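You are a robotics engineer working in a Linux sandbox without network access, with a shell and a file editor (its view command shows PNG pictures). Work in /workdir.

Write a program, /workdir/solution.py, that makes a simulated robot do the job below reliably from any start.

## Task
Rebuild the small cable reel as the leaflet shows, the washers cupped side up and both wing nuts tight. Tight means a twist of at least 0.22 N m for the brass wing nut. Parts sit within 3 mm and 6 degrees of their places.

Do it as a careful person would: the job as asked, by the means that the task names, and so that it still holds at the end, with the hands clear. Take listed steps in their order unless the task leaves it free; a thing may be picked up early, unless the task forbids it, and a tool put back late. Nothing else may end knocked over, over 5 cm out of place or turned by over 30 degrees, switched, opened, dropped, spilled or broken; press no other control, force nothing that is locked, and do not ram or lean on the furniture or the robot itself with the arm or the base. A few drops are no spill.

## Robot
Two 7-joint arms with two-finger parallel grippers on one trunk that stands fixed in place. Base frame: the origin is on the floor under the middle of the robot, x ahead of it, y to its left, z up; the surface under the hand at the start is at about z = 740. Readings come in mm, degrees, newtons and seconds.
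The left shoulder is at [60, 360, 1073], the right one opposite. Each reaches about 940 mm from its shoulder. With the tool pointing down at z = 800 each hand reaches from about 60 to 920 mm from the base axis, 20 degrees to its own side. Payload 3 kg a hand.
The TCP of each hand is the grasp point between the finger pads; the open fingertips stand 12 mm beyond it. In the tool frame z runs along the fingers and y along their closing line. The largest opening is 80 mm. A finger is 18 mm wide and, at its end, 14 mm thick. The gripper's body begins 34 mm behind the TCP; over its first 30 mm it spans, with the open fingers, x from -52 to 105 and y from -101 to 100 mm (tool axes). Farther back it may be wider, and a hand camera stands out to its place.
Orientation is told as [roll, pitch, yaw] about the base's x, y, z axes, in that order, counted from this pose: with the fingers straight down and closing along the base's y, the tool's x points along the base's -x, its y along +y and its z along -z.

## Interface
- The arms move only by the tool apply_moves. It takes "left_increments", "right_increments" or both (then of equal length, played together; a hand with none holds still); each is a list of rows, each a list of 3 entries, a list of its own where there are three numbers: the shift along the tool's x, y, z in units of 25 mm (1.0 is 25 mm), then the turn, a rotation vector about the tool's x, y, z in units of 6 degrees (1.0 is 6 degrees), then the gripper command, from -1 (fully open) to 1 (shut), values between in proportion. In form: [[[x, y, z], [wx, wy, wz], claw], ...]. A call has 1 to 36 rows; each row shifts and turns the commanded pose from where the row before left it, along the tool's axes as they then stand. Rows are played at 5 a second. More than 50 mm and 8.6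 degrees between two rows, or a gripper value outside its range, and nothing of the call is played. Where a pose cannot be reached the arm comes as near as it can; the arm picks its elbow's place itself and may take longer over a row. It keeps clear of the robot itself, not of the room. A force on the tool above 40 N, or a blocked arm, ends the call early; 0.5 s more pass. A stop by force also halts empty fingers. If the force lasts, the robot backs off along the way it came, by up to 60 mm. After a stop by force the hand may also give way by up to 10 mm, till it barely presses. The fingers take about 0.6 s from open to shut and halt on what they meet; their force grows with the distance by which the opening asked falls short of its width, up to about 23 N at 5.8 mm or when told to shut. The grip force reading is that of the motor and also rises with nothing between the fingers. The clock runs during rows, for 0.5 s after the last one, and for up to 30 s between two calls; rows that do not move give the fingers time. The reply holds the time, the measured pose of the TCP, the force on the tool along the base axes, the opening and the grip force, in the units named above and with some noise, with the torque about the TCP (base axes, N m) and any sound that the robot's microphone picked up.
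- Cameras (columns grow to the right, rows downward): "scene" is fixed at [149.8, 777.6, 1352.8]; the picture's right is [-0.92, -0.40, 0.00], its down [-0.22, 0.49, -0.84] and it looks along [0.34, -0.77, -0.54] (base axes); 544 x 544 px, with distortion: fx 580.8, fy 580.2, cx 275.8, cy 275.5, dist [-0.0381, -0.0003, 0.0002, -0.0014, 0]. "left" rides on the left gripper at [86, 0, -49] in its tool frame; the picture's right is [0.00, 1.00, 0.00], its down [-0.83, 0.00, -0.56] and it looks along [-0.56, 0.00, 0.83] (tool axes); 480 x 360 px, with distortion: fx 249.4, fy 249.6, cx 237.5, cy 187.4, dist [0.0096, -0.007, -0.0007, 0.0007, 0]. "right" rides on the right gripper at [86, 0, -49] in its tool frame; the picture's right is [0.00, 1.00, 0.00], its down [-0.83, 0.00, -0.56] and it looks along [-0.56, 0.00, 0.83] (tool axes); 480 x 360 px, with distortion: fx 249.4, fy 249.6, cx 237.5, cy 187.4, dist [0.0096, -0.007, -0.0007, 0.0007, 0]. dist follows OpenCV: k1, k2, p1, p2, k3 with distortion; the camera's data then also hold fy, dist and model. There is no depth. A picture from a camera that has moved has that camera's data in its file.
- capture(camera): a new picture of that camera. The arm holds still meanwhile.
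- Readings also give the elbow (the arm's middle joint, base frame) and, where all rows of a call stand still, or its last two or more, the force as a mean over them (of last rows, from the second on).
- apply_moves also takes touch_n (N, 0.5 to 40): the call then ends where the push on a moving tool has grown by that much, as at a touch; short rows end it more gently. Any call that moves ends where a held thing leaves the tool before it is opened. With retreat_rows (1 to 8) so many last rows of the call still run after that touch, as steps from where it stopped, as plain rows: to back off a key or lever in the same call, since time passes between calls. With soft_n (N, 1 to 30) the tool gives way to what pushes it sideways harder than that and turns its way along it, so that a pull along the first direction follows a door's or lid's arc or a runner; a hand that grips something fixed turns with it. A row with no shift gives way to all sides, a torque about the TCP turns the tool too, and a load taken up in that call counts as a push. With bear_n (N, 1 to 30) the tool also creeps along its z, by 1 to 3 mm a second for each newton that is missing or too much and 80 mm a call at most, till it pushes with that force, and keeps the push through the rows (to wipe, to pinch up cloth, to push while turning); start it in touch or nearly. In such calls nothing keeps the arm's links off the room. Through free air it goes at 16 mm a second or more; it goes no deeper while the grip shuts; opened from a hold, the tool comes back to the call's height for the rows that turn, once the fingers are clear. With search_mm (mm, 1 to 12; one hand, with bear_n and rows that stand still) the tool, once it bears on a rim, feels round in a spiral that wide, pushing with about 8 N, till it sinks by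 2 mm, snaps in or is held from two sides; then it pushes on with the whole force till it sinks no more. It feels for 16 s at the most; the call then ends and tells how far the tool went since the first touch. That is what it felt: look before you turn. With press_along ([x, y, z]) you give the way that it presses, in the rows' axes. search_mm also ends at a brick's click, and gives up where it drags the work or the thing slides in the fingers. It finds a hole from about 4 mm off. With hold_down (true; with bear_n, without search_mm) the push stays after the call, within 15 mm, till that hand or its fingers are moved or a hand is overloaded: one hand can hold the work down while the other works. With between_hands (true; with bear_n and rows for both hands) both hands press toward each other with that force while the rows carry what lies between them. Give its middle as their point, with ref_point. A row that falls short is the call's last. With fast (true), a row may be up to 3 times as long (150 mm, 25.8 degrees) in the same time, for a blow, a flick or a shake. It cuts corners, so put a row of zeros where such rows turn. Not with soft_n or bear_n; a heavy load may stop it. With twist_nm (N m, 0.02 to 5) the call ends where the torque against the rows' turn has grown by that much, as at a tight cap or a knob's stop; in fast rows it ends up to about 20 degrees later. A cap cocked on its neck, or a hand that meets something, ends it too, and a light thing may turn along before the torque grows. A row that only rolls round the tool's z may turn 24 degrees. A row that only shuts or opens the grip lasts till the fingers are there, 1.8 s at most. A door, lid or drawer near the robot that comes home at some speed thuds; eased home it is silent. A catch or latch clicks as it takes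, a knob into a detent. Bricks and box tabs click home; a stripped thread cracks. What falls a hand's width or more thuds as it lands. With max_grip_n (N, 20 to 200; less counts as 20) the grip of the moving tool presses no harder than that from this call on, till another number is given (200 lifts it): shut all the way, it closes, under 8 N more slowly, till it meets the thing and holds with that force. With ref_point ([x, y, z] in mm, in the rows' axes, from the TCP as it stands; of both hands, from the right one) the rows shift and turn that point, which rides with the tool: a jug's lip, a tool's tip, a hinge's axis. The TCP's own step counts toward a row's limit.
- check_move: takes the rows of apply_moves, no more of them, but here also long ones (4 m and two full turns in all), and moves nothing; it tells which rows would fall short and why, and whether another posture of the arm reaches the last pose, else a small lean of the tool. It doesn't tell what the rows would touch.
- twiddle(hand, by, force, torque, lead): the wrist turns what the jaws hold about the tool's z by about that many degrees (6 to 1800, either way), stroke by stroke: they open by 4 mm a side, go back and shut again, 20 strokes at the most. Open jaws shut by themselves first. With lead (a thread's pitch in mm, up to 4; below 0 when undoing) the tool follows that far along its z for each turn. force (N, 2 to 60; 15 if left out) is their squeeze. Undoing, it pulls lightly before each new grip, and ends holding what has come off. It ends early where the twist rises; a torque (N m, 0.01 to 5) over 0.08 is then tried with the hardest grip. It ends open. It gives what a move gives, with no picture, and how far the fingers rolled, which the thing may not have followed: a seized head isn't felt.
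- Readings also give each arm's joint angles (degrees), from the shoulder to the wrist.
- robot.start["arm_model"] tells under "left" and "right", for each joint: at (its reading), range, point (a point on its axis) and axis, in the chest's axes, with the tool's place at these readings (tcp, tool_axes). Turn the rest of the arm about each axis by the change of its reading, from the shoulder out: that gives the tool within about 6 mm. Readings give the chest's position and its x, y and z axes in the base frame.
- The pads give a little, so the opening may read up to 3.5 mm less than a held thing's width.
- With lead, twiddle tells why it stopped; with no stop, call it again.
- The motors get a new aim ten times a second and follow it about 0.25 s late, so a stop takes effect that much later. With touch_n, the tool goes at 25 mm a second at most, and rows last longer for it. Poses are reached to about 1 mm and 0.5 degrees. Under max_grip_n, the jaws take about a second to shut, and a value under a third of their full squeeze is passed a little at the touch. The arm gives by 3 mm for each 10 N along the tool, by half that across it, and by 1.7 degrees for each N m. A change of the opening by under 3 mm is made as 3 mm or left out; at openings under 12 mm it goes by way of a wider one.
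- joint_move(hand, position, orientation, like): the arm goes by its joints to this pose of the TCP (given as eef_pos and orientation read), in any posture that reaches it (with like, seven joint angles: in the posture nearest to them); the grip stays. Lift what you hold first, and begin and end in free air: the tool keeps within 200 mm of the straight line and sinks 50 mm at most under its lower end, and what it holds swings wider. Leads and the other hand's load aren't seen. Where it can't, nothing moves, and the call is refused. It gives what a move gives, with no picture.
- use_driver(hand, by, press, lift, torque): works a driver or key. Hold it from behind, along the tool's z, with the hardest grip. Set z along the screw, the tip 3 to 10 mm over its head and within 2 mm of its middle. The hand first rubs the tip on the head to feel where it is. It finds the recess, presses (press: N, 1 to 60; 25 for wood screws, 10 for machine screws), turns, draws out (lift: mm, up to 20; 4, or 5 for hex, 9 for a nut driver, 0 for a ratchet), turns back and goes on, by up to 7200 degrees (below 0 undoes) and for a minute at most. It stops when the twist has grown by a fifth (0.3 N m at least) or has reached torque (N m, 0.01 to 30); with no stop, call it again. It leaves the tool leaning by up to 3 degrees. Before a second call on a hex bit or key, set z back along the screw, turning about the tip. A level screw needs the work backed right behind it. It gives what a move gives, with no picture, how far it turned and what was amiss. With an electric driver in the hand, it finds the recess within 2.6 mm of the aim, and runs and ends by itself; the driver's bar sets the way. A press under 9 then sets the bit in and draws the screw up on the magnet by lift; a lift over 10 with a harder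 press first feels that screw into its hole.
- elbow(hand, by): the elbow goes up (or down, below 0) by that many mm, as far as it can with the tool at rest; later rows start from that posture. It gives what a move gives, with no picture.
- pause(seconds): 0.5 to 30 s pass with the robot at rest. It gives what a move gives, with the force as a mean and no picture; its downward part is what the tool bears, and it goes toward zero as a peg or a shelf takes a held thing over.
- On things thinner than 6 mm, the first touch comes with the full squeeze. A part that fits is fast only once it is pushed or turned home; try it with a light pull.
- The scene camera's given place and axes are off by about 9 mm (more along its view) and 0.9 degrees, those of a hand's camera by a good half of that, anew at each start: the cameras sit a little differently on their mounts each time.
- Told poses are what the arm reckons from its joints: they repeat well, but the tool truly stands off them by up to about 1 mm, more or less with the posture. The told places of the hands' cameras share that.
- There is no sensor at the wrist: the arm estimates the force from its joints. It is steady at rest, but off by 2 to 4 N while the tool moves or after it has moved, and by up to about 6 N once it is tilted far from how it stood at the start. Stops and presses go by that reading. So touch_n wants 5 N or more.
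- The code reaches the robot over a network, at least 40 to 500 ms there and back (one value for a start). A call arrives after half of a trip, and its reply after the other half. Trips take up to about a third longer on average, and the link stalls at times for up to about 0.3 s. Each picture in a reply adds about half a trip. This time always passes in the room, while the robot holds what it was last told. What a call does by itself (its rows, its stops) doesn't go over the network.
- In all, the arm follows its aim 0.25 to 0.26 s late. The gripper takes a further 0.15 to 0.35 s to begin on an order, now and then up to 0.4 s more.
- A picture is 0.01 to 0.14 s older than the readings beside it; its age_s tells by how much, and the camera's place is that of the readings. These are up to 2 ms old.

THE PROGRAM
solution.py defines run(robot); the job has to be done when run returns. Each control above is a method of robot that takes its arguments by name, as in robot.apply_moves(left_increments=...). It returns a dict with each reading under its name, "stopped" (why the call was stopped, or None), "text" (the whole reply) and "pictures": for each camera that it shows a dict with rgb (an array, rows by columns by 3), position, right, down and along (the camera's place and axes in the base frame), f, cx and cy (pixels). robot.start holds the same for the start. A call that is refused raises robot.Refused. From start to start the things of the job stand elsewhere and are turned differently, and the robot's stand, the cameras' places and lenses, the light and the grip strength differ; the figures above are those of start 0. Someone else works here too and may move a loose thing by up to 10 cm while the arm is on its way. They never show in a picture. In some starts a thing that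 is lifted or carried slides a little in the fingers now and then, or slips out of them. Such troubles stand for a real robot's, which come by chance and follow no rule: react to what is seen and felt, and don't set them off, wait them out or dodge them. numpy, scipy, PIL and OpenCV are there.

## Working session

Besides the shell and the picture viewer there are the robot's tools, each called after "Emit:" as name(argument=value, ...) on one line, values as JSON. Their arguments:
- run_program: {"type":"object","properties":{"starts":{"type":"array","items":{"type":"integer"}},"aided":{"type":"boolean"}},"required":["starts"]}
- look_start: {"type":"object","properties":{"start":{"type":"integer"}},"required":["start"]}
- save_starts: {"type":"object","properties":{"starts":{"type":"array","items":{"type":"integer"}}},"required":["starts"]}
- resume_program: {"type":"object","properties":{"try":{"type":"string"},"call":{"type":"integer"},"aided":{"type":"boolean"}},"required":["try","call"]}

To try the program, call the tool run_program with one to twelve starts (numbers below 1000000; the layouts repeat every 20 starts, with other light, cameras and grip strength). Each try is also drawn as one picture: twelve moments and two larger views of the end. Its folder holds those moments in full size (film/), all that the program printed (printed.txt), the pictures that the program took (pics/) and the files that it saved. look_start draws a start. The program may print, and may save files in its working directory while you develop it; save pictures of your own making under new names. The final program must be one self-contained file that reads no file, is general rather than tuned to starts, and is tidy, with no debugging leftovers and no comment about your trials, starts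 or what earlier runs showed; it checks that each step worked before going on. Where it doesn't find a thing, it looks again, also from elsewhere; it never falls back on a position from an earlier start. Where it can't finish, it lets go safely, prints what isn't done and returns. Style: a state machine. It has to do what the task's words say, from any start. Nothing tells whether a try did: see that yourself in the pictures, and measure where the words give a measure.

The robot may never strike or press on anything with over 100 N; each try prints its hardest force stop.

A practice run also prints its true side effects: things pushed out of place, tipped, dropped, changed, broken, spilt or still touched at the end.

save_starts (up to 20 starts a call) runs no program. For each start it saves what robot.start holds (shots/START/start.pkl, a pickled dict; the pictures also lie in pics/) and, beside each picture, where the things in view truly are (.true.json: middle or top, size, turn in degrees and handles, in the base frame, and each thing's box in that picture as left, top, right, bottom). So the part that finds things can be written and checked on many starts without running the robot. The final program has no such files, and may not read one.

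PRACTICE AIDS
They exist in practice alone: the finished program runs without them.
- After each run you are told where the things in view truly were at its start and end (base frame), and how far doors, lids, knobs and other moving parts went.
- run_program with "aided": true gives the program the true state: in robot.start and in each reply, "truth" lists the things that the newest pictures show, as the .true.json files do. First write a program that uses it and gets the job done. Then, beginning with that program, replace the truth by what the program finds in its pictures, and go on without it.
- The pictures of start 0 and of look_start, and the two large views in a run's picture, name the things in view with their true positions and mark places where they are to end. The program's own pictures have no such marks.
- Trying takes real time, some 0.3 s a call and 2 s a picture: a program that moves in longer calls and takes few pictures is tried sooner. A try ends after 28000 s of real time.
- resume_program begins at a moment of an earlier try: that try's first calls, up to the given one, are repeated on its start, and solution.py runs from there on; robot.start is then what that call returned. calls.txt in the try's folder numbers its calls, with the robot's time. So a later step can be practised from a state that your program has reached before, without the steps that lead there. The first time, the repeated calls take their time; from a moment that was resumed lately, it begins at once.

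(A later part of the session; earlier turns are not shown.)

```bash
cd /workdir && cat src/h_nuts.py; cat dev/main.py; cat dev/build.sh; cat dev/lg.sh
```

```text
    # ------------------------------------------------------------ wing nuts

    def find_nut(self):
        for view in self.searching():
            relief = self.relief()
            places = [relief.hit(view, pixel, 8.0) for pixel, _ in brass_patches(view, 40)]
            places = [p for p in places if not self.is_on_bolt(p, self.nuts_on) and p[0] < self.base.pos[0] + 260.0]
            dbg("  nuts", places)
            if places:
                places.sort(key=lambda p: norm(p - self.stand_top))
                self.place, self.beside = places[0], [disc(p + 14 * UP, NUT_SPAN / 2) for p in places[1:]]
                return "take_nut"
        raise Trouble("no wing nut is to be seen")

    def nut_grips(self, nut):
        """Ways to take the nut from above: cost, tool pose, width, opening, how far the fingers reach past it, and the next state."""
        hand, relief = self.right, self.relief(*self.beside)
        tips = ((-NUT_SPAN / 2, 0, WING_TIP_HEIGHT), (NUT_SPAN / 2, 0, WING_TIP_HEIGHT))
        leans = (0, -8, -14, -20, -26) if nut.tilt > 12 else (0,)
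        ways = [(tips, 9.0, offset, roll, lean, 2 * abs(offset) + 10 * (1 - roll)) for offset in (0, -4, 4) for roll in (1.0, 0.5, 0.0) for lean in leans]
        if 70 < nut.tilt < 105:
            ways += [(((0, 0, 0), (0, 0, 16.5)), spare, 0, 0.0, 0, 36 - spare) for spare in (16.0, 11.0)]
        if nut.tilt > 30:
            ways += [(((side * 20.3, 0, 14.2), (side * 12.0, 0, 20.4)), 9.0, 0, 0.0, 0, 45) for side in (-1, 1)]
        for (ends, spare, offset, roll, lean, bother), flip in itertools.product(ways, (90, -90)):
            a, b = nut.out(ends)
            axes = tool_axes((0, 0, heading(b - a) + flip))
            along = (b - a) @ axes
            axes = axes @ turn(roll=np.clip(roll * math.degrees(math.atan(along[2] / along[1])), -35, 35)) @ turn(pitch=lean)
            width, askew = np.abs((b - a) @ axes)[1:]
            deepest = Pose((a + b) / 2, axes) @ Pose((offset, 0, askew / 2 + 10.0 - FINGERTIP))
            depth = next((d for d in np.arange(10.0, 2.4, -0.5) if relief.room(deepest.backed(10.0 - d), width, width + spare) >= 0), None)
            if depth is None:
                continue
            errand, pitch = "lay_nut", upright_pitch(nut.axes[:, 2] @ axes)
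            if ends is tips and -20 < pitch < STEEPEST_PITCH + 26:
                errand = "set_nut" if nut.tilt < 12 else "stand_nut"
                bother += 0.8 * max(0.0, pitch - STEEPEST_PITCH - 10)
            tool = deepest.backed(10.0 - depth)
            cost = bother + 70 * (errand == "lay_nut") + 0.2 * abs(lean) + 2 * askew - 6 * min(depth, 6.0) + hand.strain(tool)
            yield cost, tool, width, width + spare, depth, errand

    def take_nut(self):
        hand = self.right
        nut = find_nut([self.close_view(self.place, yaw) for yaw in (-45, 45)], self.place)
        grips = list(self.nut_grips(nut))
        if not grips:
            raise Trouble("there is no room to take the wing nut")
        cost, tool, width, opening, depth, errand = min(grips, key=lambda grip: grip[0])
        dbg("  nut grip", cost, tool.pos, 180 - tool.tilt, width, depth, errand)
        hand.set_gap(opening)
        self.go_over(hand, tool.backed(32))
        seen, misfit = fit_nut([Silhouette(hand.look(), nut.out(NUT_MIDDLE), 10.0)], nut, (1, 1, 1, 2, 2, 2))
        dbg("  nut seen", seen.pos - nut.pos, misfit)
        if misfit > 0.3:
            raise Trouble("the wing nut is not where it was")
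        tool = tool.shifted(at_height(seen.out(NUT_MIDDLE) - nut.out(NUT_MIDDLE), 0))
        hand.steer(tool.backed(depth + 16))
        hand.feel(tool.backed(-1.0 if depth < 5 else 0.7), 2.0, 5.0)
        dbg("  down", hand.true_pos - tool.pos)
        if hand.true_pos[2] > tool.pos[2] + max(2.0, depth - 2.0):
            raise Trouble("the fingers met something over the wing nut")
        self.grip(hand, seen, width, errand)
        dbg("  gap", hand.gap)
        hand.go(hand.aim.backed(10), hand.aim.backed(10).raised(15), step=10)
        return errand

    def close_view(self, place, yaw):
        hand, relief = self.right, self.relief()
        tool = hand.viewpoint(place, 150, hand.easy_yaw(place) + yaw, 30)
        while relief.room(tool, hand.gap) < 10.0:
            tool = tool.shifted(-10.0 * tool.axes @ CAMERA_AXIS)
        self.go_over(hand, tool)
        return hand.look()

    def sight_held_nut(self, view):
        """Corrects the nut's place in the hand, if enough of it shows."""
        guess = view.tool @ self.held
        if view.hand.gap < 3.0:
            raise Trouble("the wing nut has left the fingers")
        if self.width > NUT_SPAN - 5.0:
            nut, misfit = fit_nut([Silhouette(view, guess.out(NUT_MIDDLE), 20.0)], guess, (2, 2, 2, 8, 8, 8) if guess.tilt > 12 else (1, 1, 1, 1, 1, 1))
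            held = view.tool.inverse() @ nut
            dbg("  held nut", held.pos, held.axes[:, 2], held.axes[:, 0], misfit)
            if misfit < 0.35:
                self.held = held

    def lay_nut(self):
        """Lays the nut on the stand with its lower wing over the edge, where the fingers get at the tips of both wings."""
        hand, relief = self.right, self.relief()
        self.sight_held_nut(hand.look())
        bore = TOOL_DOWN @ self.held.axes[:, 2]
        axes = spin(np.cross(bore, UP) / norm(np.cross(bore, UP)) * np.clip(-math.degrees(math.asin(bore[2])), -30, 30)) @ TOOL_DOWN
        plans = []
        for yaw in range(0, 360, 10):
            tool = Pose((0, 0, 0), turn(yaw=yaw) @ axes)
            nut = tool @ self.held
            wing = -np.sign(nut.axes[2, 0]) * nut.axes[:, 0]
            tool = tool.shifted(self.stand_top + (STAND_RADIUS - 12.5) * toward(heading(wing)) + 8 * UP - nut.out((0, 0, 14)))
            down = -np.sign(nut.axes[2, 1]) * nut.axes[:, 1]
            regrip = np.c_[nut.axes[:, 2], np.cross(down, nut.axes[:, 2]), down] @ turn(pitch=-20)
            regrip = Pose((tool @ self.held).out((0, 0, WING_TIP_HEIGHT)), regrip)
            plans.append((2 * hand.strain(regrip) + max(0.0, -5.0 - relief.room(regrip, 50.0)), tool))
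        return self.put_nut_on_stand(plans)

    def put_nut_on_stand(self, plans):
        self.place = self.lower_onto_stand(plans, NUT_PARTS[0], np.vstack(NUT_PARTS)).out(NUT_MIDDLE)
        return "take_nut"

    def stand_nut(self):
        self.sight_held_nut(self.right.look())
        return self.put_nut_on_stand(self.tipping_plans(min(STEEPEST_PITCH, upright_pitch(self.held.axes[:, 2])), 20.0))

    def set_nut(self):
        hand, number = self.right, min({0, 1} - set(self.nuts_on))
        yaw = hand.easy_yaw(self.base.pos) + 15
        self.held = Pose(self.held.pos, [[0, 1, 0], [1, 0, 0], [0, 0, -1]])
        self.sight_held_nut(hand.look())
        self.go_over(hand, self.over_bolt(number, 28, yaw))
        view = hand.look()
        self.sight_held_nut(view)
        self.sight_reel(view, [block(view.tool @ self.held, (-20, -9, -1), (20, 9, 22))])
        hand.steer(self.over_bolt(number, 12, yaw))
        self.slip_over(hand, lambda rise: self.over_bolt(number, rise, yaw), 3.0, -2.0, -4.0, 5.0)
        hand.feel(self.over_bolt(number, -9, yaw), 1.0, 5.0)
        dbg("  nut off", (hand.tool @ self.held).pos - self.bolt_tip(number))
        self.release(hand, 14.0)
        self.nuts_on.append(number)
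        return "run_down"

    def sight_nut_on_bolt(self, number):
        """Where the nut is on its bolt, and which way its wings point."""
        hand, tip = self.right, self.bolt_tip(number)
        hand.set_gap(NUT_SPAN + 14)
        views = [self.close_view(tip, yaw) for yaw in (-40, 50)]
        self.sight_reel(views[1])
        tip = self.bolt_tip(number)
        silhouettes = [Silhouette(view, tip, 20.0) for view in views]
        guess = min((Pose(tip - 11 * UP, yaw=yaw) for yaw in range(0, 180, 15)), key=lambda nut: nut_misfit(silhouettes, nut))
        nut, misfit = fit_nut(silhouettes, guess, (1, 1, 5, 1, 1, 20))
        dbg("  nut on bolt", nut.pos - tip, nut.tilt, nut.yaw, misfit)
        if misfit > 0.9 or norm((nut.pos - tip)[:2]) > 3.0:
            raise Trouble("the wing nut is not on its bolt")
        return Pose(at_height((tip + nut.pos) / 2, nut.pos[2]), yaw=nut.yaw)

    def clamp_nut(self, hand, foot, yaw):
        """Takes the nut by its barrel, so that the fingers' edges drive the wings, and bears down on it."""
        tool = Pose(foot + (FINGERTIP + 6.0) * UP, tool_axes((0, 0, yaw)))
        hand.go(tool)
        hand.steer(tool)
        hand.open_to(0)
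        if abs(hand.gap - 14.5) > 3:
            raise Trouble("the fingers are not on the nut's barrel")
        self.bear_down(hand)

    def bear_down(self, hand):
        """Presses the reel on the table, so that it does not turn with the nut."""
        for _ in range(2):
            hand.play(hand.rows_to(at_height(hand.pos, hand.true_pos[2] - PRESS_DEPTH), count=2) + hand.still(2))
            if hand.read("ft_force")[2] > LEAST_PRESS + 3.0:
                return

    def let_go_of_nut(self, hand):
        hand.play(hand.rows_to(at_height(hand.pos, hand.true_pos[2])) + hand.still(1))
        hand.open_to(NUT_SPAN + 14)

    def reel_swing(self, hand):
        """By how much the reel has turned since it was last sighted, as far as the hand at a nut can see."""
        view = hand.look()
        seen, share = fit(Flange(), [view], self.reel, (2, 2, 0.5, 0, 0, 6), (14, 8, 4, 2, 1.5), [block(self.reel, (-55, -21, 0), (55, 21, 24))])
        dbg("  swing", wrap(seen.yaw - self.reel.yaw), share)
        return wrap(seen.yaw - self.reel.yaw) if share > 0.5 else 0.0

    def twist_home(self, hand, end, idle):
        """Turns the nut on in short steps, no farther than to the end; True once it takes a firm twist."""
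        twists, swing = [0.0, 0.0], self.reel_swing(hand)
        while hand.angles[2] > end + 1 and len(twists) < 12:
            hand.play(hand.rows_to(angles=hand.angles - (0, 0, min(5, hand.angles[2] - end)), count=2) + hand.still(2))
            twists.append(hand.read("torque")[2] - idle)
            dbg("  twist", twists[-1], hand.read("ft_force"))
            reel_slips = self.reel_swing(hand) < swing - 2.5 and hand.read("ft_force")[2] > LEAST_PRESS
            if sorted(twists[-3:])[-2] >= FIRM_TWIST or (reel_slips and max(twists[-3:]) >= FIRM_TWIST - 0.1):
                return True
        return False

    def screw(self, number, strokes):
        """Turns the nut, half a turn at a time, till it is tight."""
        hand = self.right
        nut = self.sight_nut_on_bolt(number)
        seat = self.base.pos[2] + NUT_SEAT
        foot = at_height(nut.pos, max(nut.pos[2], seat))
        start = hand.easy_yaw(foot) + 70 + wrap(nut.yaw + 5 - hand.easy_yaw(foot) - 70, 180)
        self.go_over(hand, Pose(foot + 50 * UP, tool_axes((0, 0, start))))
        for stroke in range(strokes):
            self.clamp_nut(hand, foot, start)
            self.idle_twists.append(hand.read("torque")[2])
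            tight, end = False, max(start - 180, hand.easy_yaw(foot) - 150)
            while not tight and hand.angles[2] > end + 1:
                pace = 15 if foot[2] > seat + 3.0 else 6
                if not hand.play(hand.rows_to(angles=(0, 0, end), count=math.ceil((hand.angles[2] - end) / pace)) + hand.still(2), twist_nm=0.35):
                    self.bear_down(hand)
                    tight = self.twist_home(hand, end, np.mean(self.idle_twists))
            dbg("  stroke", stroke, hand.true_pos, hand.read("ft_force"), hand.read("torque")[2], hand.gap)
            self.let_go_of_nut(hand)
            if tight:
                hand.go(hand.aim.raised(45))
                return
            start, foot = end + 180, at_height(foot, max(foot[2] - THREAD_LEAD / 2, seat))
        raise Trouble("the nut does not come down")

    def check_nut_is_down(self, number):
        if self.sight_nut_on_bolt(number).pos[2] > self.base.pos[2] + NUT_SEAT + 2.5:
            raise Trouble("a wing nut stands above its washer")

    def run_down(self):
        number = min(set(self.nuts_on) - set(self.nuts_tight))
        self.screw(number, 20)
        self.locate_reel(self.right)
        self.check_nut_is_down(number)
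        self.nuts_tight.append(number)
        return self.next_small_part()

    def tighten(self):
        """Tries both nuts again, with the fingers clear of the washers and the reel drawn together."""
        for number in self.nuts_tight:
            self.screw(number, 4)
        return "finish"

    def finish(self):
        self.locate_reel(self.right)
        for number in (0, 1):
            self.check_nut_is_down(number)
        self.rest(self.right)
        print("The reel is rebuilt and both wing nuts are tight.")
        return None

def run(robot):
    import traceback
    job, state = _make(robot, SAVED)
    state, troubles = START_AT or state or "find_top", 0
    best, steps = 0, 0
    while state and state != STOP_AT and steps < MOST_STEPS_WITHOUT_PROGRESS and troubles <= MAX_TROUBLES:
        _note(job, state)
        try:
            state = getattr(job, state)()
        except SETBACKS as t:
            if not isinstance(t, Trouble): dbg(traceback.format_exc()); print('BUG', repr(t))
            dbg('TROUBLE', state, t); print('TROUBLE', state, _n[0], str(t)[:80])
            troubles += 1
            state = next(check for check, states in AFTER_TROUBLE.items() if state in states)
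        best, steps = max(best, job.progress), 0 if job.progress > best else steps + 1
    _note(job, state); print('END', state)
    if state and state != STOP_AT: job.left.look(); job.right.look(); job.give_up()
    if state is None: job.right.look_at(job.reel.pos, 200, 0, 40); job.rest(job.right)
START_AT = None
MAX_TROUBLES = 6
#!/bin/bash
# usage: build.sh [stop_state] [state file] [extra dev file]
cd /workdir
{ cat src/*.py dev/hooks.py; echo "STOP_AT = '${1}'"; if [ -n "$2" ]; then echo "SAVED = $(cat $2)"; else echo "SAVED = None"; fi; cat dev/main.py; [ -n "$3" ] && cat $3; } > solution.py
python3 -m py_compile solution.py && echo built
#!/bin/bash
# usage: lg.sh run  -> notes only
grep -vE "^   #" /workdir/runs/$1/log.txt | cut -c1-${2:-170}
```

```bash
cd /workdir && cat src/c_parts.py
```

```text
# ---------------------------------------------------------------- the parts (mm)

TABLE = 740.0
BOARD_HEIGHT = 9.0
FLANGE_RADIUS, FLANGE_THICKNESS = 100.0, 12.0
SLOT_CIRCLE, BOLT_OFFSET = 58.0, 34.0
BASE_HEIGHT = 17.0
STAND_HEIGHT = 44.0
BOLT_LENGTH = 109.0
STAVE_BODY, STAVE_WIDTH, STAVE_THICKNESS = 80.0, 46.0, 12.0
TENON_LENGTH, TENON_WIDTH = 11.0, 28.0
WASHER_RADIUS, WASHER_HEIGHT = 18.0, 5.0
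RACK_HEIGHT = 12.0
RACK_PLACES = [(x, y) for x in (-60.0, 60.0) for y in (-68.0, 0.0, 68.0)]
PEG_ROW, PEG_PLACES, PEG_HEIGHT = -112.0, (82.0, 30.0, -27.0, -80.0), 15.0
STAND_PLACE, STAND_RADIUS = 45.0, 42.5

LYING_FLAT = (15, 15, 0, 0, 0, 10)


def slot_pose(flange, number):
    """Slot 0 lies behind a bolt; x points outward."""
    return flange @ Pose(SLOT_CIRCLE * toward(60.0 * number), yaw=60.0 * number)


def bolt_pose(flange, number):
    return flange @ Pose(BOLT_OFFSET * toward(180.0 * number))


def bolt_blocks(base):
    return [block(bolt_pose(base, k), (-5, -5, 0), (5, 5, BOLT_LENGTH + 1)) for k in (0, 1)]


def stave_blocks(stave):
    return [block(stave, (-7.5, -24.5, -1), (7.5, 24.5, STAVE_BODY + 1)),
            block(stave, (-7.5, -15.5, -TENON_LENGTH - 1), (7.5, 15.5, STAVE_BODY + TENON_LENGTH + 1))]


class Flange(Model):
    """Origin in the middle of the upper face, x along the bolts."""

    def __init__(self, slots=range(6), holes=False):
        edges = [circle((0, 0, 0), 10.7, 14, True)]
        edges += [rectangle(slot_pose(Pose((0, 0, 0)), k), 6.35, 14.3, True) for k in slots]
        edges += [circle((k * BOLT_OFFSET, 0, 0), 4.4, 8, True) for k in (-1, 1) if holes]
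        self.openings = np.vstack(edges)
        self.rim = circle((0, 0, 0), FLANGE_RADIUS - 0.3, 100, False)

    def plane(self, view):
        return view.rgb[..., 2]

    def outline(self, eye):
        rim = self.rim.copy()
        wall_seen = (rim[:, :2] @ eye[:2] / FLANGE_RADIUS - FLANGE_RADIUS) / max(eye[2], 1.0)
        rim[wall_seen > 0, 2] = -FLANGE_THICKNESS
        return np.vstack([self.openings, rim[(wall_seen <= 0) | (wall_seen > 0.25)]])


def slot_contrast(view, pose):
    """How much darker the six slots are than the wood between them."""
    ring = np.array([turn(yaw=30.0 * k) @ (SLOT_CIRCLE + k % 2 * d, (1 - k % 2) * d, 0) for k in range(12) for d in (-8, 0, 8)])
    light = view.sample(view.blue, pose.out(ring)).reshape(6, 2, 3).mean(2)
    return float(np.mean(light[:, 1] - light[:, 0]))


def find_flange(view, near, half, model=Flange(), blocks=()):
    """A flange whose face lies at the height of the pose near; of its six like yaws, the nearest to that pose's."""
    cell = 4.0
    values, valid, points = view.plan(view.greyness, near.pos, half, cell)
    radius = np.hypot(*cell_grid(125.0, cell))
    score = match(values, valid, (radius > 70) & (radius < 95), (radius > 107) & (radius < 125))
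    best, best_share = None, 0.55
    for i, j in peaks(score, 4, 15):
        guesses = [Pose(points[i, j] + (x, y, 0), yaw=near.yaw + yaw) for x in (-6, 0, 6) for y in (-6, 0, 6) for yaw in range(-30, 30, 3)]
        guess = max(guesses, key=lambda pose: slot_contrast(view, pose))
        pose, share = fit(model, [view], guess, (15, 15, 3, 0, 0, 10), (10, 7, 4, 2, 1.5), blocks)
        if share > best_share and abs(pose.pos[2] - near.pos[2]) < 24:
            best, best_share = pose, share
    return best


def agree(views, flange):
    """Shifts the camera on its hand till the views show the flange in about one place; gives that pose."""
    sightings = [(view, find_flange(view, flange, 150.0)) for view in views]
    rows = [np.c_[np.eye(3), -view.told.axes, seen.pos - flange.pos] for view, seen in sightings if seen]
    system = np.vstack(rows + [np.c_[np.diag([0.01, 0.01, 0.05, 0.1, 0.1, 0.1]), np.zeros(6)]])
    shifts = np.linalg.lstsq(system[:, :6], system[:, 6], rcond=None)[0]
    views[0].hand.camera_fix[:3] += shifts[3:]
    return flange.shifted(shifts[:3])


def bolt_contrast(views, flange):
    """How plainly the views show two bolts that stand on the flange's x axis."""
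    total = []
    for view, k in itertools.product(views, (0, 1)):
        shank = bolt_pose(flange, k).out(np.outer(np.linspace(3, BOLT_LENGTH - 5, 30), UP))
        side = np.cross(UP, shank[0] - view.camera.pos)
        side *= 7.0 / max(norm(side), 1e-6)
        left, middle, right = (np.stack([view.sample(view.log[..., c], shank + s * side) for c in range(3)], 1) for s in (-1, 0, 1))
        total.append(np.median(np.minimum(np.abs(middle - left).max(1), np.abs(middle - right).max(1))))
    return np.mean(total)


def along_bolts(views, flange):
    """The flange's pose, turned by whole slots so that x runs through its two bolts."""
    return max((flange.turned(yaw) for yaw in (0, 60, -60)), key=lambda pose: bolt_contrast(views, pose))


def along_holes(views, flange):
    """The flange's pose, turned by whole slots so that x runs through its two bolt holes."""
    def light(pose):
        return sum(view.sample(view.blue, np.array([bolt_pose(pose, k).pos for k in (0, 1)])).sum() for view in views)
    return min((flange.turned(yaw) for yaw in (0, 60, -60)), key=light)


class Board(Model):
    """Origin in the middle of the upper face, x along the long side."""

    def outline(self, eye):
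        return rectangle(Pose((0, 0, 0)), 150.0, 110.0, False, 8.0)


def find_board(view, middle, half):
    """A board whose face lies at the height of middle."""
    cell = 5.0
    values, valid, points = view.plan(view.yellowness, middle, half, cell)
    values = np.clip((values - np.median(values[valid])) / 0.05, 0.0, 1.0).astype(np.float32) * valid
    values = cv2.morphologyEx(cv2.medianBlur(values, 3), cv2.MORPH_CLOSE, np.ones((11, 11)))
    x, y = cell_grid(215.0, cell)
    yaws = np.arange(-90.0, 90.0, 4.0)
    scores = []
    for yaw in yaws:
        c, s, _ = toward(yaw)
        outside = np.maximum(np.abs(c * x + s * y) - 150.0, np.abs(c * y - s * x) - 110.0)
        scores.append(match(values, valid, outside < -2, (outside > 2) & (outside < 24)))
    scores = np.array(scores)
    for i, j in peaks(scores.max(0), 2, 35):
        board, share = fit(Board(), [view], Pose(points[i, j], yaw=yaws[scores[:, i, j].argmax()]), LYING_FLAT, (8, 4, 2, 1.5))
        dbg("  board", board.pos, board.yaw, share)
        if share > 0.55:
            return board
    return None


def stand_likeness(view, tray, last_seen):
    """How well the stand fits on this end of the flange board: by where it last was, else by its colour."""
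    top = tray.out((STAND_PLACE, 0, STAND_HEIGHT - BOARD_HEIGHT))
    colour = np.median(view.sample(view.brassiness, np.vstack([disc(top, radius) for radius in (15, 25, 35)])))
    return colour - min(20.0, norm((top - last_seen)[:2]))


def rack_poses(board):
    return [board @ Pose((x, y, RACK_HEIGHT)) for x, y in RACK_PLACES]


class Stave(Model):
    """Origin between the lower shoulders, x through the thickness, y along the width."""

    def __init__(self, sunk):
        self.sunk = sunk

    def outline(self, eye):
        half, wide, narrow = STAVE_THICKNESS / 2, STAVE_WIDTH / 2 - 0.15, TENON_WIDTH / 2 - 0.15
        near = half if eye[0] > 0 else -half
        low, high = 2.0 - TENON_LENGTH, STAVE_BODY + TENON_LENGTH - 2.0
        edges = []
        for side in (-1, 1):
            out = (0, side, 0)
            for y, z0, z1 in ((wide, 0, STAVE_BODY), (narrow, STAVE_BODY + 4, high), (narrow, low, 0)):
                if z0 < 0 and self.sunk:
                    continue
                x = -near if side * eye[1] > y else near
                edges.append(segment((x, side * y, z0), (x, side * y, z1), out, 2.5))
            edges.append(segment((near, side * narrow, 0), (near, side * wide, 0), -UP, 2.0))
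            edges.append(segment((-near, side * (narrow + 2), STAVE_BODY), (-near, side * wide, STAVE_BODY), UP, 2.5))
        if not self.sunk:
            edges.append(segment((near, -narrow, low), (near, narrow, low), -UP, 2.0, 2.5))
        return np.vstack(edges)


class OpenReel(Flange):
    """The bolted flange with staves in some of its slots, seen from above."""

    def __init__(self, filled):
        super().__init__([k for k in range(6) if k not in filled])
        self.staves = [slot_pose(Pose((0, 0, 0)), k) for k in filled]

    def outline(self, eye):
        return np.vstack([super().outline(eye)] + [placed(Stave(True).outline(stave.into(eye))[::3], stave) for stave in self.staves])


class Drum(Model):
    """The bolted flange with all its staves, seen from the side."""
    either_way = True

    def plane(self, view):
        return view.rgb[..., 2]

    def outline(self, eye):
        staves = [slot_pose(Pose((0, 0, 0)), k) for k in range(6)]
        edges = [Flange(()).outline(eye)[14:]]
        for stave in staves:
            if stave.into(eye)[0] > 20:
                edges.append(placed(segment((6, -23, 0), (6, 23, 0), -UP, 2.0), stave))
                edges += [placed(segment((6, y, 0), (6, y, 25), (0, y / 23, 0), 2.0), stave) for y in (-22.85, 22.85) if np.sign(y) * stave.into(eye)[1] < 23]
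        edges = np.vstack(edges)
        return edges[edges[:, :2] @ eye[:2] > -20.0 * norm(eye[:2])]


def is_taken(view, place, blocks=()):
    """Whether a stave stands in this slot."""
    if not view.sees(place.out([(0, 0, 0), (0, 0, STAVE_BODY)])).all():
        raise Trouble("a slot is out of sight")
    beside = place.out([(0, y, z) for y in (-18, 18) for z in (0, STAVE_BODY / 2, STAVE_BODY)])
    return view.sample(view.brown, beside).mean() > 0.6 and fit(Stave(True), [view], place, (1, 1, 1, 1, 1, 1), (3, 2, 1.5), blocks)[1] > 0.55


class Washer(Model):
    """Origin in the middle of the rim, z out of the hollow."""

    def __init__(self):
        self.rim = circle((0, 0, 0), WASHER_RADIUS, 48, False)

    def plane(self, view):
        return view.rgb[..., 2] - view.rgb[..., 0] + 80.0

    def outline(self, eye):
        return self.rim


def is_hollow_up(view, washer):
    """Whether the hole shows below the rim rather than above it."""
    side = np.cross(washer.axes[:, 2], view.camera.pos - washer.pos)

    def contrast(rise):
        points = washer.out((0, 0, rise)) + np.outer((-8, -1.5, 0, 1.5, 8), side / norm(side))
        colours = np.stack([view.sample(view.log[..., c], points) for c in range(3)], 1)
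        return min(np.abs(colours[1:4].mean(0) - colours[k]).max() for k in (0, 4))
    dbg("  hollow", [round(float(contrast(r)), 2) for r in (-5, -4, -3, -2, -1, 0, 1, 2, 3, 4, 5)])
    return max(map(contrast, (-4, -3))) > max(map(contrast, (2, 3))) - 0.08


def find_washers(view, middle, half, blocks=()):
    """Poses of the washers that lie level at about the height of middle."""
    cell = 2.0
    values, valid, points = view.plan(view.greyness, middle, half, cell)
    radius = np.hypot(*cell_grid(28.0, cell))
    score = match(values, valid, (radius > 7) & (radius < 15), (radius > 21) & (radius < 28))
    washers = []
    for i, j in peaks(score - 0.12, 6, 12):
        washer, share = fit(Washer(), [view], Pose(points[i, j]), (5, 5, 3, 0, 0, 0), (4, 2, 1.5), blocks)
        if share > 0.7 and abs(washer.pos[2] - middle[2]) < 15:
            washers.append(washer)
    return washers


# A wing nut's origin is the middle of its foot; x runs along the wings and z along the bore.
WING_OUTLINE = [(7.0, 3.5), (9.3, 3.4), (14.4, 6.1), (19.3, 13.0), (18.8, 18.7), (16.0, 20.6), (11.1, 19.7), (6.5, 12.3)]
NUT_PARTS = [np.vstack([circle((0, 0, 0), 8.1, 16, True), circle((0, 0, 11.2), 7.0, 16, True)])[:, :3]]
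NUT_PARTS += [np.array([(side * x, y, z) for x, z in WING_OUTLINE for y in (-1.65, 1.65)]) for side in (-1, 1)]
NUT_MIDDLE = vec(0, 0, 10.0)
NUT_SPAN, WING_TIP_HEIGHT = 38.6, 16.0


def brass_patches(view, least):
    """For each patch of brass colour with at least so many pixels: its middle pixel and its mask."""
    brassiness = view.brassiness
    mask = (brassiness > 0.53) & (view.log[..., 0] > view.log[..., 1]) & (view.rgb[..., 1] > 25)
    mask = cv2.morphologyEx(mask.astype(np.uint8), cv2.MORPH_CLOSE, np.ones((5, 5)))
    count, labels, stats, middles = cv2.connectedComponentsWithStats(mask)
    patches = [(middles[k], labels == k) for k in range(1, count) if stats[k, cv2.CC_STAT_AREA] >= least]
    return [(middle, mask) for middle, mask in patches if np.percentile(brassiness[mask], 90) > 0.68]


def is_brass(view, point):
    return any(norm(middle - view.project(point)) < 15.0 for middle, _ in brass_patches(view, 40))


class Silhouette:
    """The patch of brass that a view shows nearest to a point, to be compared with a wing nut in some pose."""

    def __init__(self, view, point, within):
        self.view = view
        scale = view.focal[0] / norm(point - view.camera.pos)
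        expected = view.project(point)
        patches = [patch for patch in brass_patches(view, 60 * scale ** 2) if norm(patch[0] - expected) < within * scale]
        if not patches:
            raise Trouble("the wing nut is not where it was")
        self.middle, mask = min(patches, key=lambda patch: norm(patch[0] - expected))
        self.size = 2 * round(30 * scale)
        self.corner = np.round(self.middle).astype(int) - self.size // 2
        near = cv2.dilate(mask.astype(np.uint8), np.ones((5, 5)))
        self.brass = self.window(np.clip((view.brassiness - 0.39) / 0.28, 0, 1) * near)
        self.valid = self.window(np.ones(mask.shape))

    def window(self, image):
        shift = np.float32([[1, 0, -self.corner[0]], [0, 1, -self.corner[1]]])
        return cv2.warpAffine(image.astype(np.float32), shift, (self.size, self.size))

    def difference(self, nut):
        fine = 3
        drawing = np.zeros((fine * self.size, fine * self.size), np.uint8)
        for part in NUT_PARTS:
            pixels = (self.view.project(nut.out(part)) - self.corner + 0.5) * fine - 0.5
            cv2.fillConvexPoly(drawing, cv2.convexHull(np.round(16 * pixels).astype(np.int32)), 255, cv2.LINE_AA, 4)
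        drawing = cv2.resize(drawing, (self.size, self.size), interpolation=cv2.INTER_AREA).astype(np.float32) / 255
        return ((cv2.GaussianBlur(drawing, (0, 0), 1.0) - self.brass) * self.valid).ravel()


def nut_misfit(silhouettes, nut):
    return sum((s.difference(nut) ** 2).sum() for s in silhouettes) / sum(s.brass.sum() for s in silhouettes)


def fit_nut(silhouettes, nut, freedom, rounds=10):
    """Moves the nut about its middle till it covers the silhouettes; gives its pose and the share of them that is missed."""
    spread = np.array(freedom, float)
    middle, step = nut @ Pose(NUT_MIDDLE), np.zeros(6)

    def posed(values):
        return middle.nudged(values) @ Pose(-NUT_MIDDLE)

    def misses(values):
        return np.concatenate([s.difference(posed(values)) for s in silhouettes])

    probes = np.diag([0.3, 0.3, 0.3, 1.5, 1.5, 1.5])
    for _ in range(rounds):
        slopes = np.stack([(misses(step + probe) - misses(step - probe)) / (2 * probe.sum()) for probe in probes], 1)
        step -= np.linalg.solve(slopes.T @ slopes + np.diag(2.0 / spread ** 2), slopes.T @ misses(step) + 2.0 * step / spread ** 2)
    return posed(step), nut_misfit(silhouettes, posed(step))


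def find_nut(views, point):
    """The pose of the wing nut near the point, standing or lying, from views of it from two sides."""
    silhouettes = [Silhouette(view, point, 25.0) for view in views]
    middle = crossing([(s.view, s.middle) for s in silhouettes])
    postures = [turn(yaw=yaw) for yaw in range(0, 180, 15)]
    postures += [turn(tilt, 0, yaw) @ turn(yaw=roll) for yaw in range(0, 360, 15) for tilt, roll in ((90, -25), (90, 0), (90, 25), (120, 0))]
    guesses = sorted((Pose(middle, axes) @ Pose(-NUT_MIDDLE) for axes in postures), key=lambda nut: nut_misfit(silhouettes, nut))
    nut, misfit = min((fit_nut(silhouettes, guess, (9, 9, 9, 30, 30, 30)) for guess in guesses[:3]), key=lambda result: result[1])
    dbg("  nut found", nut.out(NUT_MIDDLE), nut.tilt, nut.yaw, nut.axes[2, 0], misfit)
    if misfit > 0.2:
        raise Trouble("the brass thing does not look like a wing nut")
    return nut


# ---------------------------------------------------------------- room for the hand

def lattice(xs, ys, zs):
    return np.array(list(itertools.product(xs, ys, zs)), float)


def slab(pose, half_x, half_y, height=0.0):
    return pose.out(lattice((-half_x, half_x), (-half_y, half_y), (height,)))


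def disc(middle, radius):
    return circle(middle, radius, 24, True)[:, :3]


HAND_BODY = np.vstack([lattice(np.linspace(-30, 30, 7), np.linspace(-100, 100, 21), (-34, -64, -94)),
                       lattice(np.linspace(-50, 105, 16), (-24, -12, 0, 12, 24), (-34, -64)),
                       disc((0, 0, -125), 55.0), disc((0, 0, -165), 55.0), disc((0, 0, -WRIST_BEHIND), WRIST_RADIUS)])
FINGER = np.vstack([lattice(np.linspace(-9, 9, 7), np.linspace(0, 14, 6), (FINGERTIP, 1.0)),
                    lattice(np.linspace(-12, 12, 7), (0, 7, 14, 21, 28), (-10, -22))])


class Relief:
    """How high the things on the table stand, on a grid of one millimetre."""
    CORNER, SIZE = vec(100, -750), (1000, 1500)

    def __init__(self, solids):
        self.fine = np.full(self.SIZE, TABLE, np.float32)
        for points in sorted(solids, key=lambda points: points[:, 2].max()):
            cv2.fillConvexPoly(self.fine, cv2.convexHull(self.cells(points)[:, ::-1].copy()), float(points[:, 2].max()))
        self.coarse = cv2.dilate(self.fine, cv2.getStructuringElement(cv2.MORPH_ELLIPSE, (17, 17)))

    def cells(self, points):
        return np.clip(np.round(points[..., :2] - self.CORNER), 0, np.subtract(self.SIZE, 1)).astype(np.int32)

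    def above(self, points, heights=None):
        """How far the lowest of the points, along their last axis but one, is above what lies under it."""
        cells = self.cells(points)
        return (points[..., 2] - (self.fine if heights is None else heights)[cells[..., 0], cells[..., 1]]).min(-1)

    def hit(self, view, pixel, height):
        """Where the pixel's ray first comes that near to what lies under it."""
        points = view.camera.pos + np.arange(60.0, 900.0)[:, None] * view.ray(pixel)
        return points[np.argmax(np.r_[self.above(points[:-1, None]) < height, True])]

    def room(self, tool, *gaps):
        """How far the hand could sink from this pose, with its fingers that far apart."""
        fingers = np.vstack([(FINGER + (0, gap / 2, 0)) * (1, side, 1) for gap in gaps for side in (-1, 1)])
        return float(min(self.above(tool.out(fingers)), self.above(tool.out(HAND_BODY), self.coarse) - 4.0))
```

```bash
cd /workdir && ls runs | tail -12; bash dev/lg.sh 041_start9 200 | tail -60; cat dev/off.py; cat dev/tv.py; cat dev/vm.py
```

```text
037_start5
038_start5
039_start5
040_start5
041_start0
041_start10
041_start13
041_start14
041_start16
041_start3
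041_start8
041_start9
TROUBLE take_nut the wing nut is not where it was
STATE check_small_parts after call 249
      >> right hand out of reach, approached as far as the arm can: row 1
  reel located (array([-0.19, -0.07,  0.43]), -0.008225955729642465)
  washer placed [-0.97 -0.23  0.91] 0.2 0.85
  washer placed [0.25 0.58 0.52] 1.72 1.0
  on [0, 1] []
STATE find_nut after call 255
  board [ 425.34 -272.41  749.  ] 11.01 1.0
  nuts [array([ 331.11, -353.89,  756.87]), array([ 479.8 , -235.09,  791.5 ])]
STATE take_nut after call 257
  nut found [ 479.45 -234.93  791.86] 88.6 -105.7 0.42 0.025253262
  nut grip -29.47 [ 472.1  -230.84  796.09] 35.32 38.6 7.0 stand_nut
  nut seen [ 1.3  -0.62 -2.21] 0.3160253
TROUBLE take_nut the wing nut is not where it was
STATE check_small_parts after call 263
      >> right hand out of reach, approached as far as the arm can: row 1
  reel located (array([-0.03,  0.1 ,  0.68]), 0.06352131478359979)
  washer placed [-0.97 -0.18  0.72] 0.14 0.85
  washer placed [0.41 0.63 0.42] 1.39 0.9
  on [0, 1] []
STATE find_nut after call 269
  board [ 425.33 -272.51  749.  ] 11.06 1.0
  nuts [array([ 331.07, -353.89,  756.99]), array([ 479.71, -235.1 ,  791.28])]
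STATE take_nut after call 271
  nut found [ 479.58 -234.76  791.52] 88.82 -105.68 0.41 0.021114154
  nut grip -29.47 [ 472.53 -231.19  794.92] 34.96 38.6 8.0 stand_nut
  nut seen [ 1.67 -0.97 -2.33] 0.36542583
TROUBLE take_nut the wing nut is not where it was
STATE check_small_parts after call 277
      >> right hand out of reach, approached as far as the arm can: row 1
  reel located (array([-0.01,  0.02,  0.61]), -0.037681762705517485)
  washer placed [-0.86 -0.15  0.61] 0.21 0.85
  washer placed [0.3  0.53 0.91] 1.49 0.94
  on [0, 1] []
STATE find_nut after call 283
      >> right hand out of reach, approached as far as the arm can: row 1
  board [ 425.44 -272.22  749.  ] 11.03 1.0
  nuts [array([ 331.03, -353.75,  756.54]), array([ 479.87, -234.82,  791.35])]
STATE take_nut after call 286
  nut found [ 479.59 -234.6   791.21] 88.99 -105.71 0.41 0.020674223
  nut grip -29.46 [ 472.7  -231.29  794.19] 34.81 38.6 8.5 stand_nut
  nut seen [ 1.69 -1.1  -2.11] 0.36601815
TROUBLE take_nut the wing nut is not where it was
STATE check_small_parts after call 292
      >> right hand out of reach, approached as far as the arm can: row 1
  reel located (array([-0.01,  0.34,  0.44]), 0.037519983009985935)
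  washer placed [-0.8  -0.27  0.7 ] 0.11 0.85
  washer placed [0.23 0.68 0.5 ] 1.7 0.98
  on [0, 1] []
STATE find_nut after call 298
  board [ 425.01 -272.51  749.  ] 11.01 1.0
  nuts [array([ 330.76, -353.96,  756.55]), array([ 479.14, -235.18,  791.82])]
STATE take_nut after call 300
  nut found [ 479.57 -234.49  791.16] 88.85 -105.6 0.41 0.020458406
  nut grip -29.47 [ 472.83 -231.41  793.74] 34.91 38.6 9.0 stand_nut
  nut seen [ 1.48 -1.16 -1.99] 0.35115165
TROUBLE take_nut the wing nut is not where it was
STATE check_small_parts after call 306
      >> right hand out of reach, approached as far as the arm can: row 1
import glob, pickle, json, re, sys, time, os
dbg = lambda *a: None
exec(compile(''.join(open(_f).read() for _f in sorted(glob.glob('/workdir/src/*.py'))), 'src', 'exec'))
np.set_printoptions(precision=2, suppress=True, linewidth=200)
class FakeHand:
    def __init__(s, run, side):
        s.side = side; s.camera_fix = np.zeros(6); s.gap = 80; s.colour_cast = np.zeros(3, np.float32)
        s.mount = Pose(CAMERA_PLACE, np.array([[0, 1, 0], [-.827, 0, -.562], [-.562, 0, .827]]).T)
        s.mount.axes = camera_pose(dict(position=[0,0,0], right=s.mount.axes[:,0], down=s.mount.axes[:,1], along=s.mount.axes[:,2])).axes
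        s.mount.pos = vec(85.5, 0, -48.6)
_hands = {}
def lv(run, n):
    d = pickle.load(open(f'/workdir/runs/{run}/v{n:03d}.pkl', 'rb'))
    h = _hands.setdefault((run, d['side']), FakeHand(run, d['side'])); h.gap = d['reading'][d['side'] + '_finger_gap']
    if d.get('fix') is not None: h.camera_fix = d['fix'].copy(); h.mount = Pose(*d['mount'])
    if d.get("cast") is not None: h.colour_cast = d["cast"]
    h.true_pos = np.array(d['reading'][d['side'] + '_eef_pos'])
    v = View(d['pic'], h); v.reading = d['reading']; v.raw = d['pic']['rgb']; return v
def tr(start, name):
    return [t for t in json.load(open(f'/workdir/shots/{start % 20}/pics/000_scene.true.json'))['things'] if name in t['name']]
def draw(v, items, sc=2.0, crop=None):
    im = cv2.resize(v.raw[..., ::-1], None, fx=sc, fy=sc, interpolation=cv2.INTER_CUBIC)
    allq = []
    for model, pose, col in items:
        P = pose.out(model.outline(pose.into(v.camera.pos))[:, :3]) if hasattr(model, 'outline') else pose.out(model)
        for q in v.project(P[v.sees(P)]):
            allq.append(q); cv2.circle(im, tuple(int(round(x)) for x in ((q + .5) * sc - .5) * 16), 12, col, -1, cv2.LINE_AA, 4)
    if crop and allq:
        c = (np.mean(allq, 0) * sc).astype(int); im = cv2.copyMakeBorder(im, crop, crop, crop, crop, 0)[c[1]:c[1] + 2 * crop, c[0]:c[0] + 2 * crop]
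    return np.ascontiguousarray(im[::-1, ::-1])
def mont(ims, cols, out='/workdir/m.png'):
    h = max(i.shape[0] for i in ims); w = max(i.shape[1] for i in ims)
    ims = [cv2.copyMakeBorder(i, 0, h - i.shape[0], 0, w - i.shape[1], 0) for i in ims]
    while len(ims) % cols: ims.append(ims[0] * 0)
    cv2.imwrite(out, np.vstack([np.hstack(ims[i:i + cols]) for i in range(0, len(ims), cols)]))
RED, GRN = (0, 0, 255), (0, 255, 0)
import sys,glob,pickle
# usage: tv.py run first last name...
run,a,b=sys.argv[1],int(sys.argv[2]),int(sys.argv[3])
for f in sorted(glob.glob(f'/workdir/runs/{run}/v*.pkl'),key=lambda f:int(f.split('/v')[-1][:-4])):
    n=int(f.split('/v')[-1][:-4])
    if a<=n<=b:
        d=pickle.load(open(f,'rb')); r=d['reading']
        print(n,d['side'][0],r.get(d['side']+'_eef_pos'),' '.join(f"{t['name'].split()[0][:4]}{t['name'].split()[-1][:3]}{[int(x) for x in t['centre']]}/{int(t['yaw'])}/{t['tilt']}".replace(' ','') for t in r.get('truth',[]) if any(k in t['name'] for k in sys.argv[4:])))
import sys,cv2,numpy as np,pickle
# usage: vm.py out cols scale v-files...   (pictures turned by 180 degrees)
out,cols,sc=sys.argv[1],int(sys.argv[2]),float(sys.argv[3])
ims=[]
for f in sys.argv[4:]:
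    b=None
    if ':' in f: f,b=f.split(':')
    d=pickle.load(open(f,'rb')); im=d['pic']['rgb'][...,::-1]
    if d['side']!='scene': im=im[::-1,::-1]
    if b: x0,y0,x1,y1=map(int,b.split(',')); im=im[y0:y1,x0:x1]
    im=cv2.resize(im,None,fx=sc,fy=sc,interpolation=cv2.INTER_CUBIC if sc>1 else cv2.INTER_AREA)
    cv2.putText(im,'/'.join(f.split('/')[-2:])[:-4],(3,12),0,0.45,(0,0,255),1)
    ims.append(im)
h=max(i.shape[0] for i in ims);w=max(i.shape[1] for i in ims)
ims=[cv2.copyMakeBorder(i,0,h-i.shape[0],0,w-i.shape[1],0) for i in ims]
while len(ims)%cols: ims.append(ims[0]*0)
cv2.imwrite(out,np.vstack([np.hstack(ims[i:i+cols]) for i in range(0,len(ims),cols)]))
```

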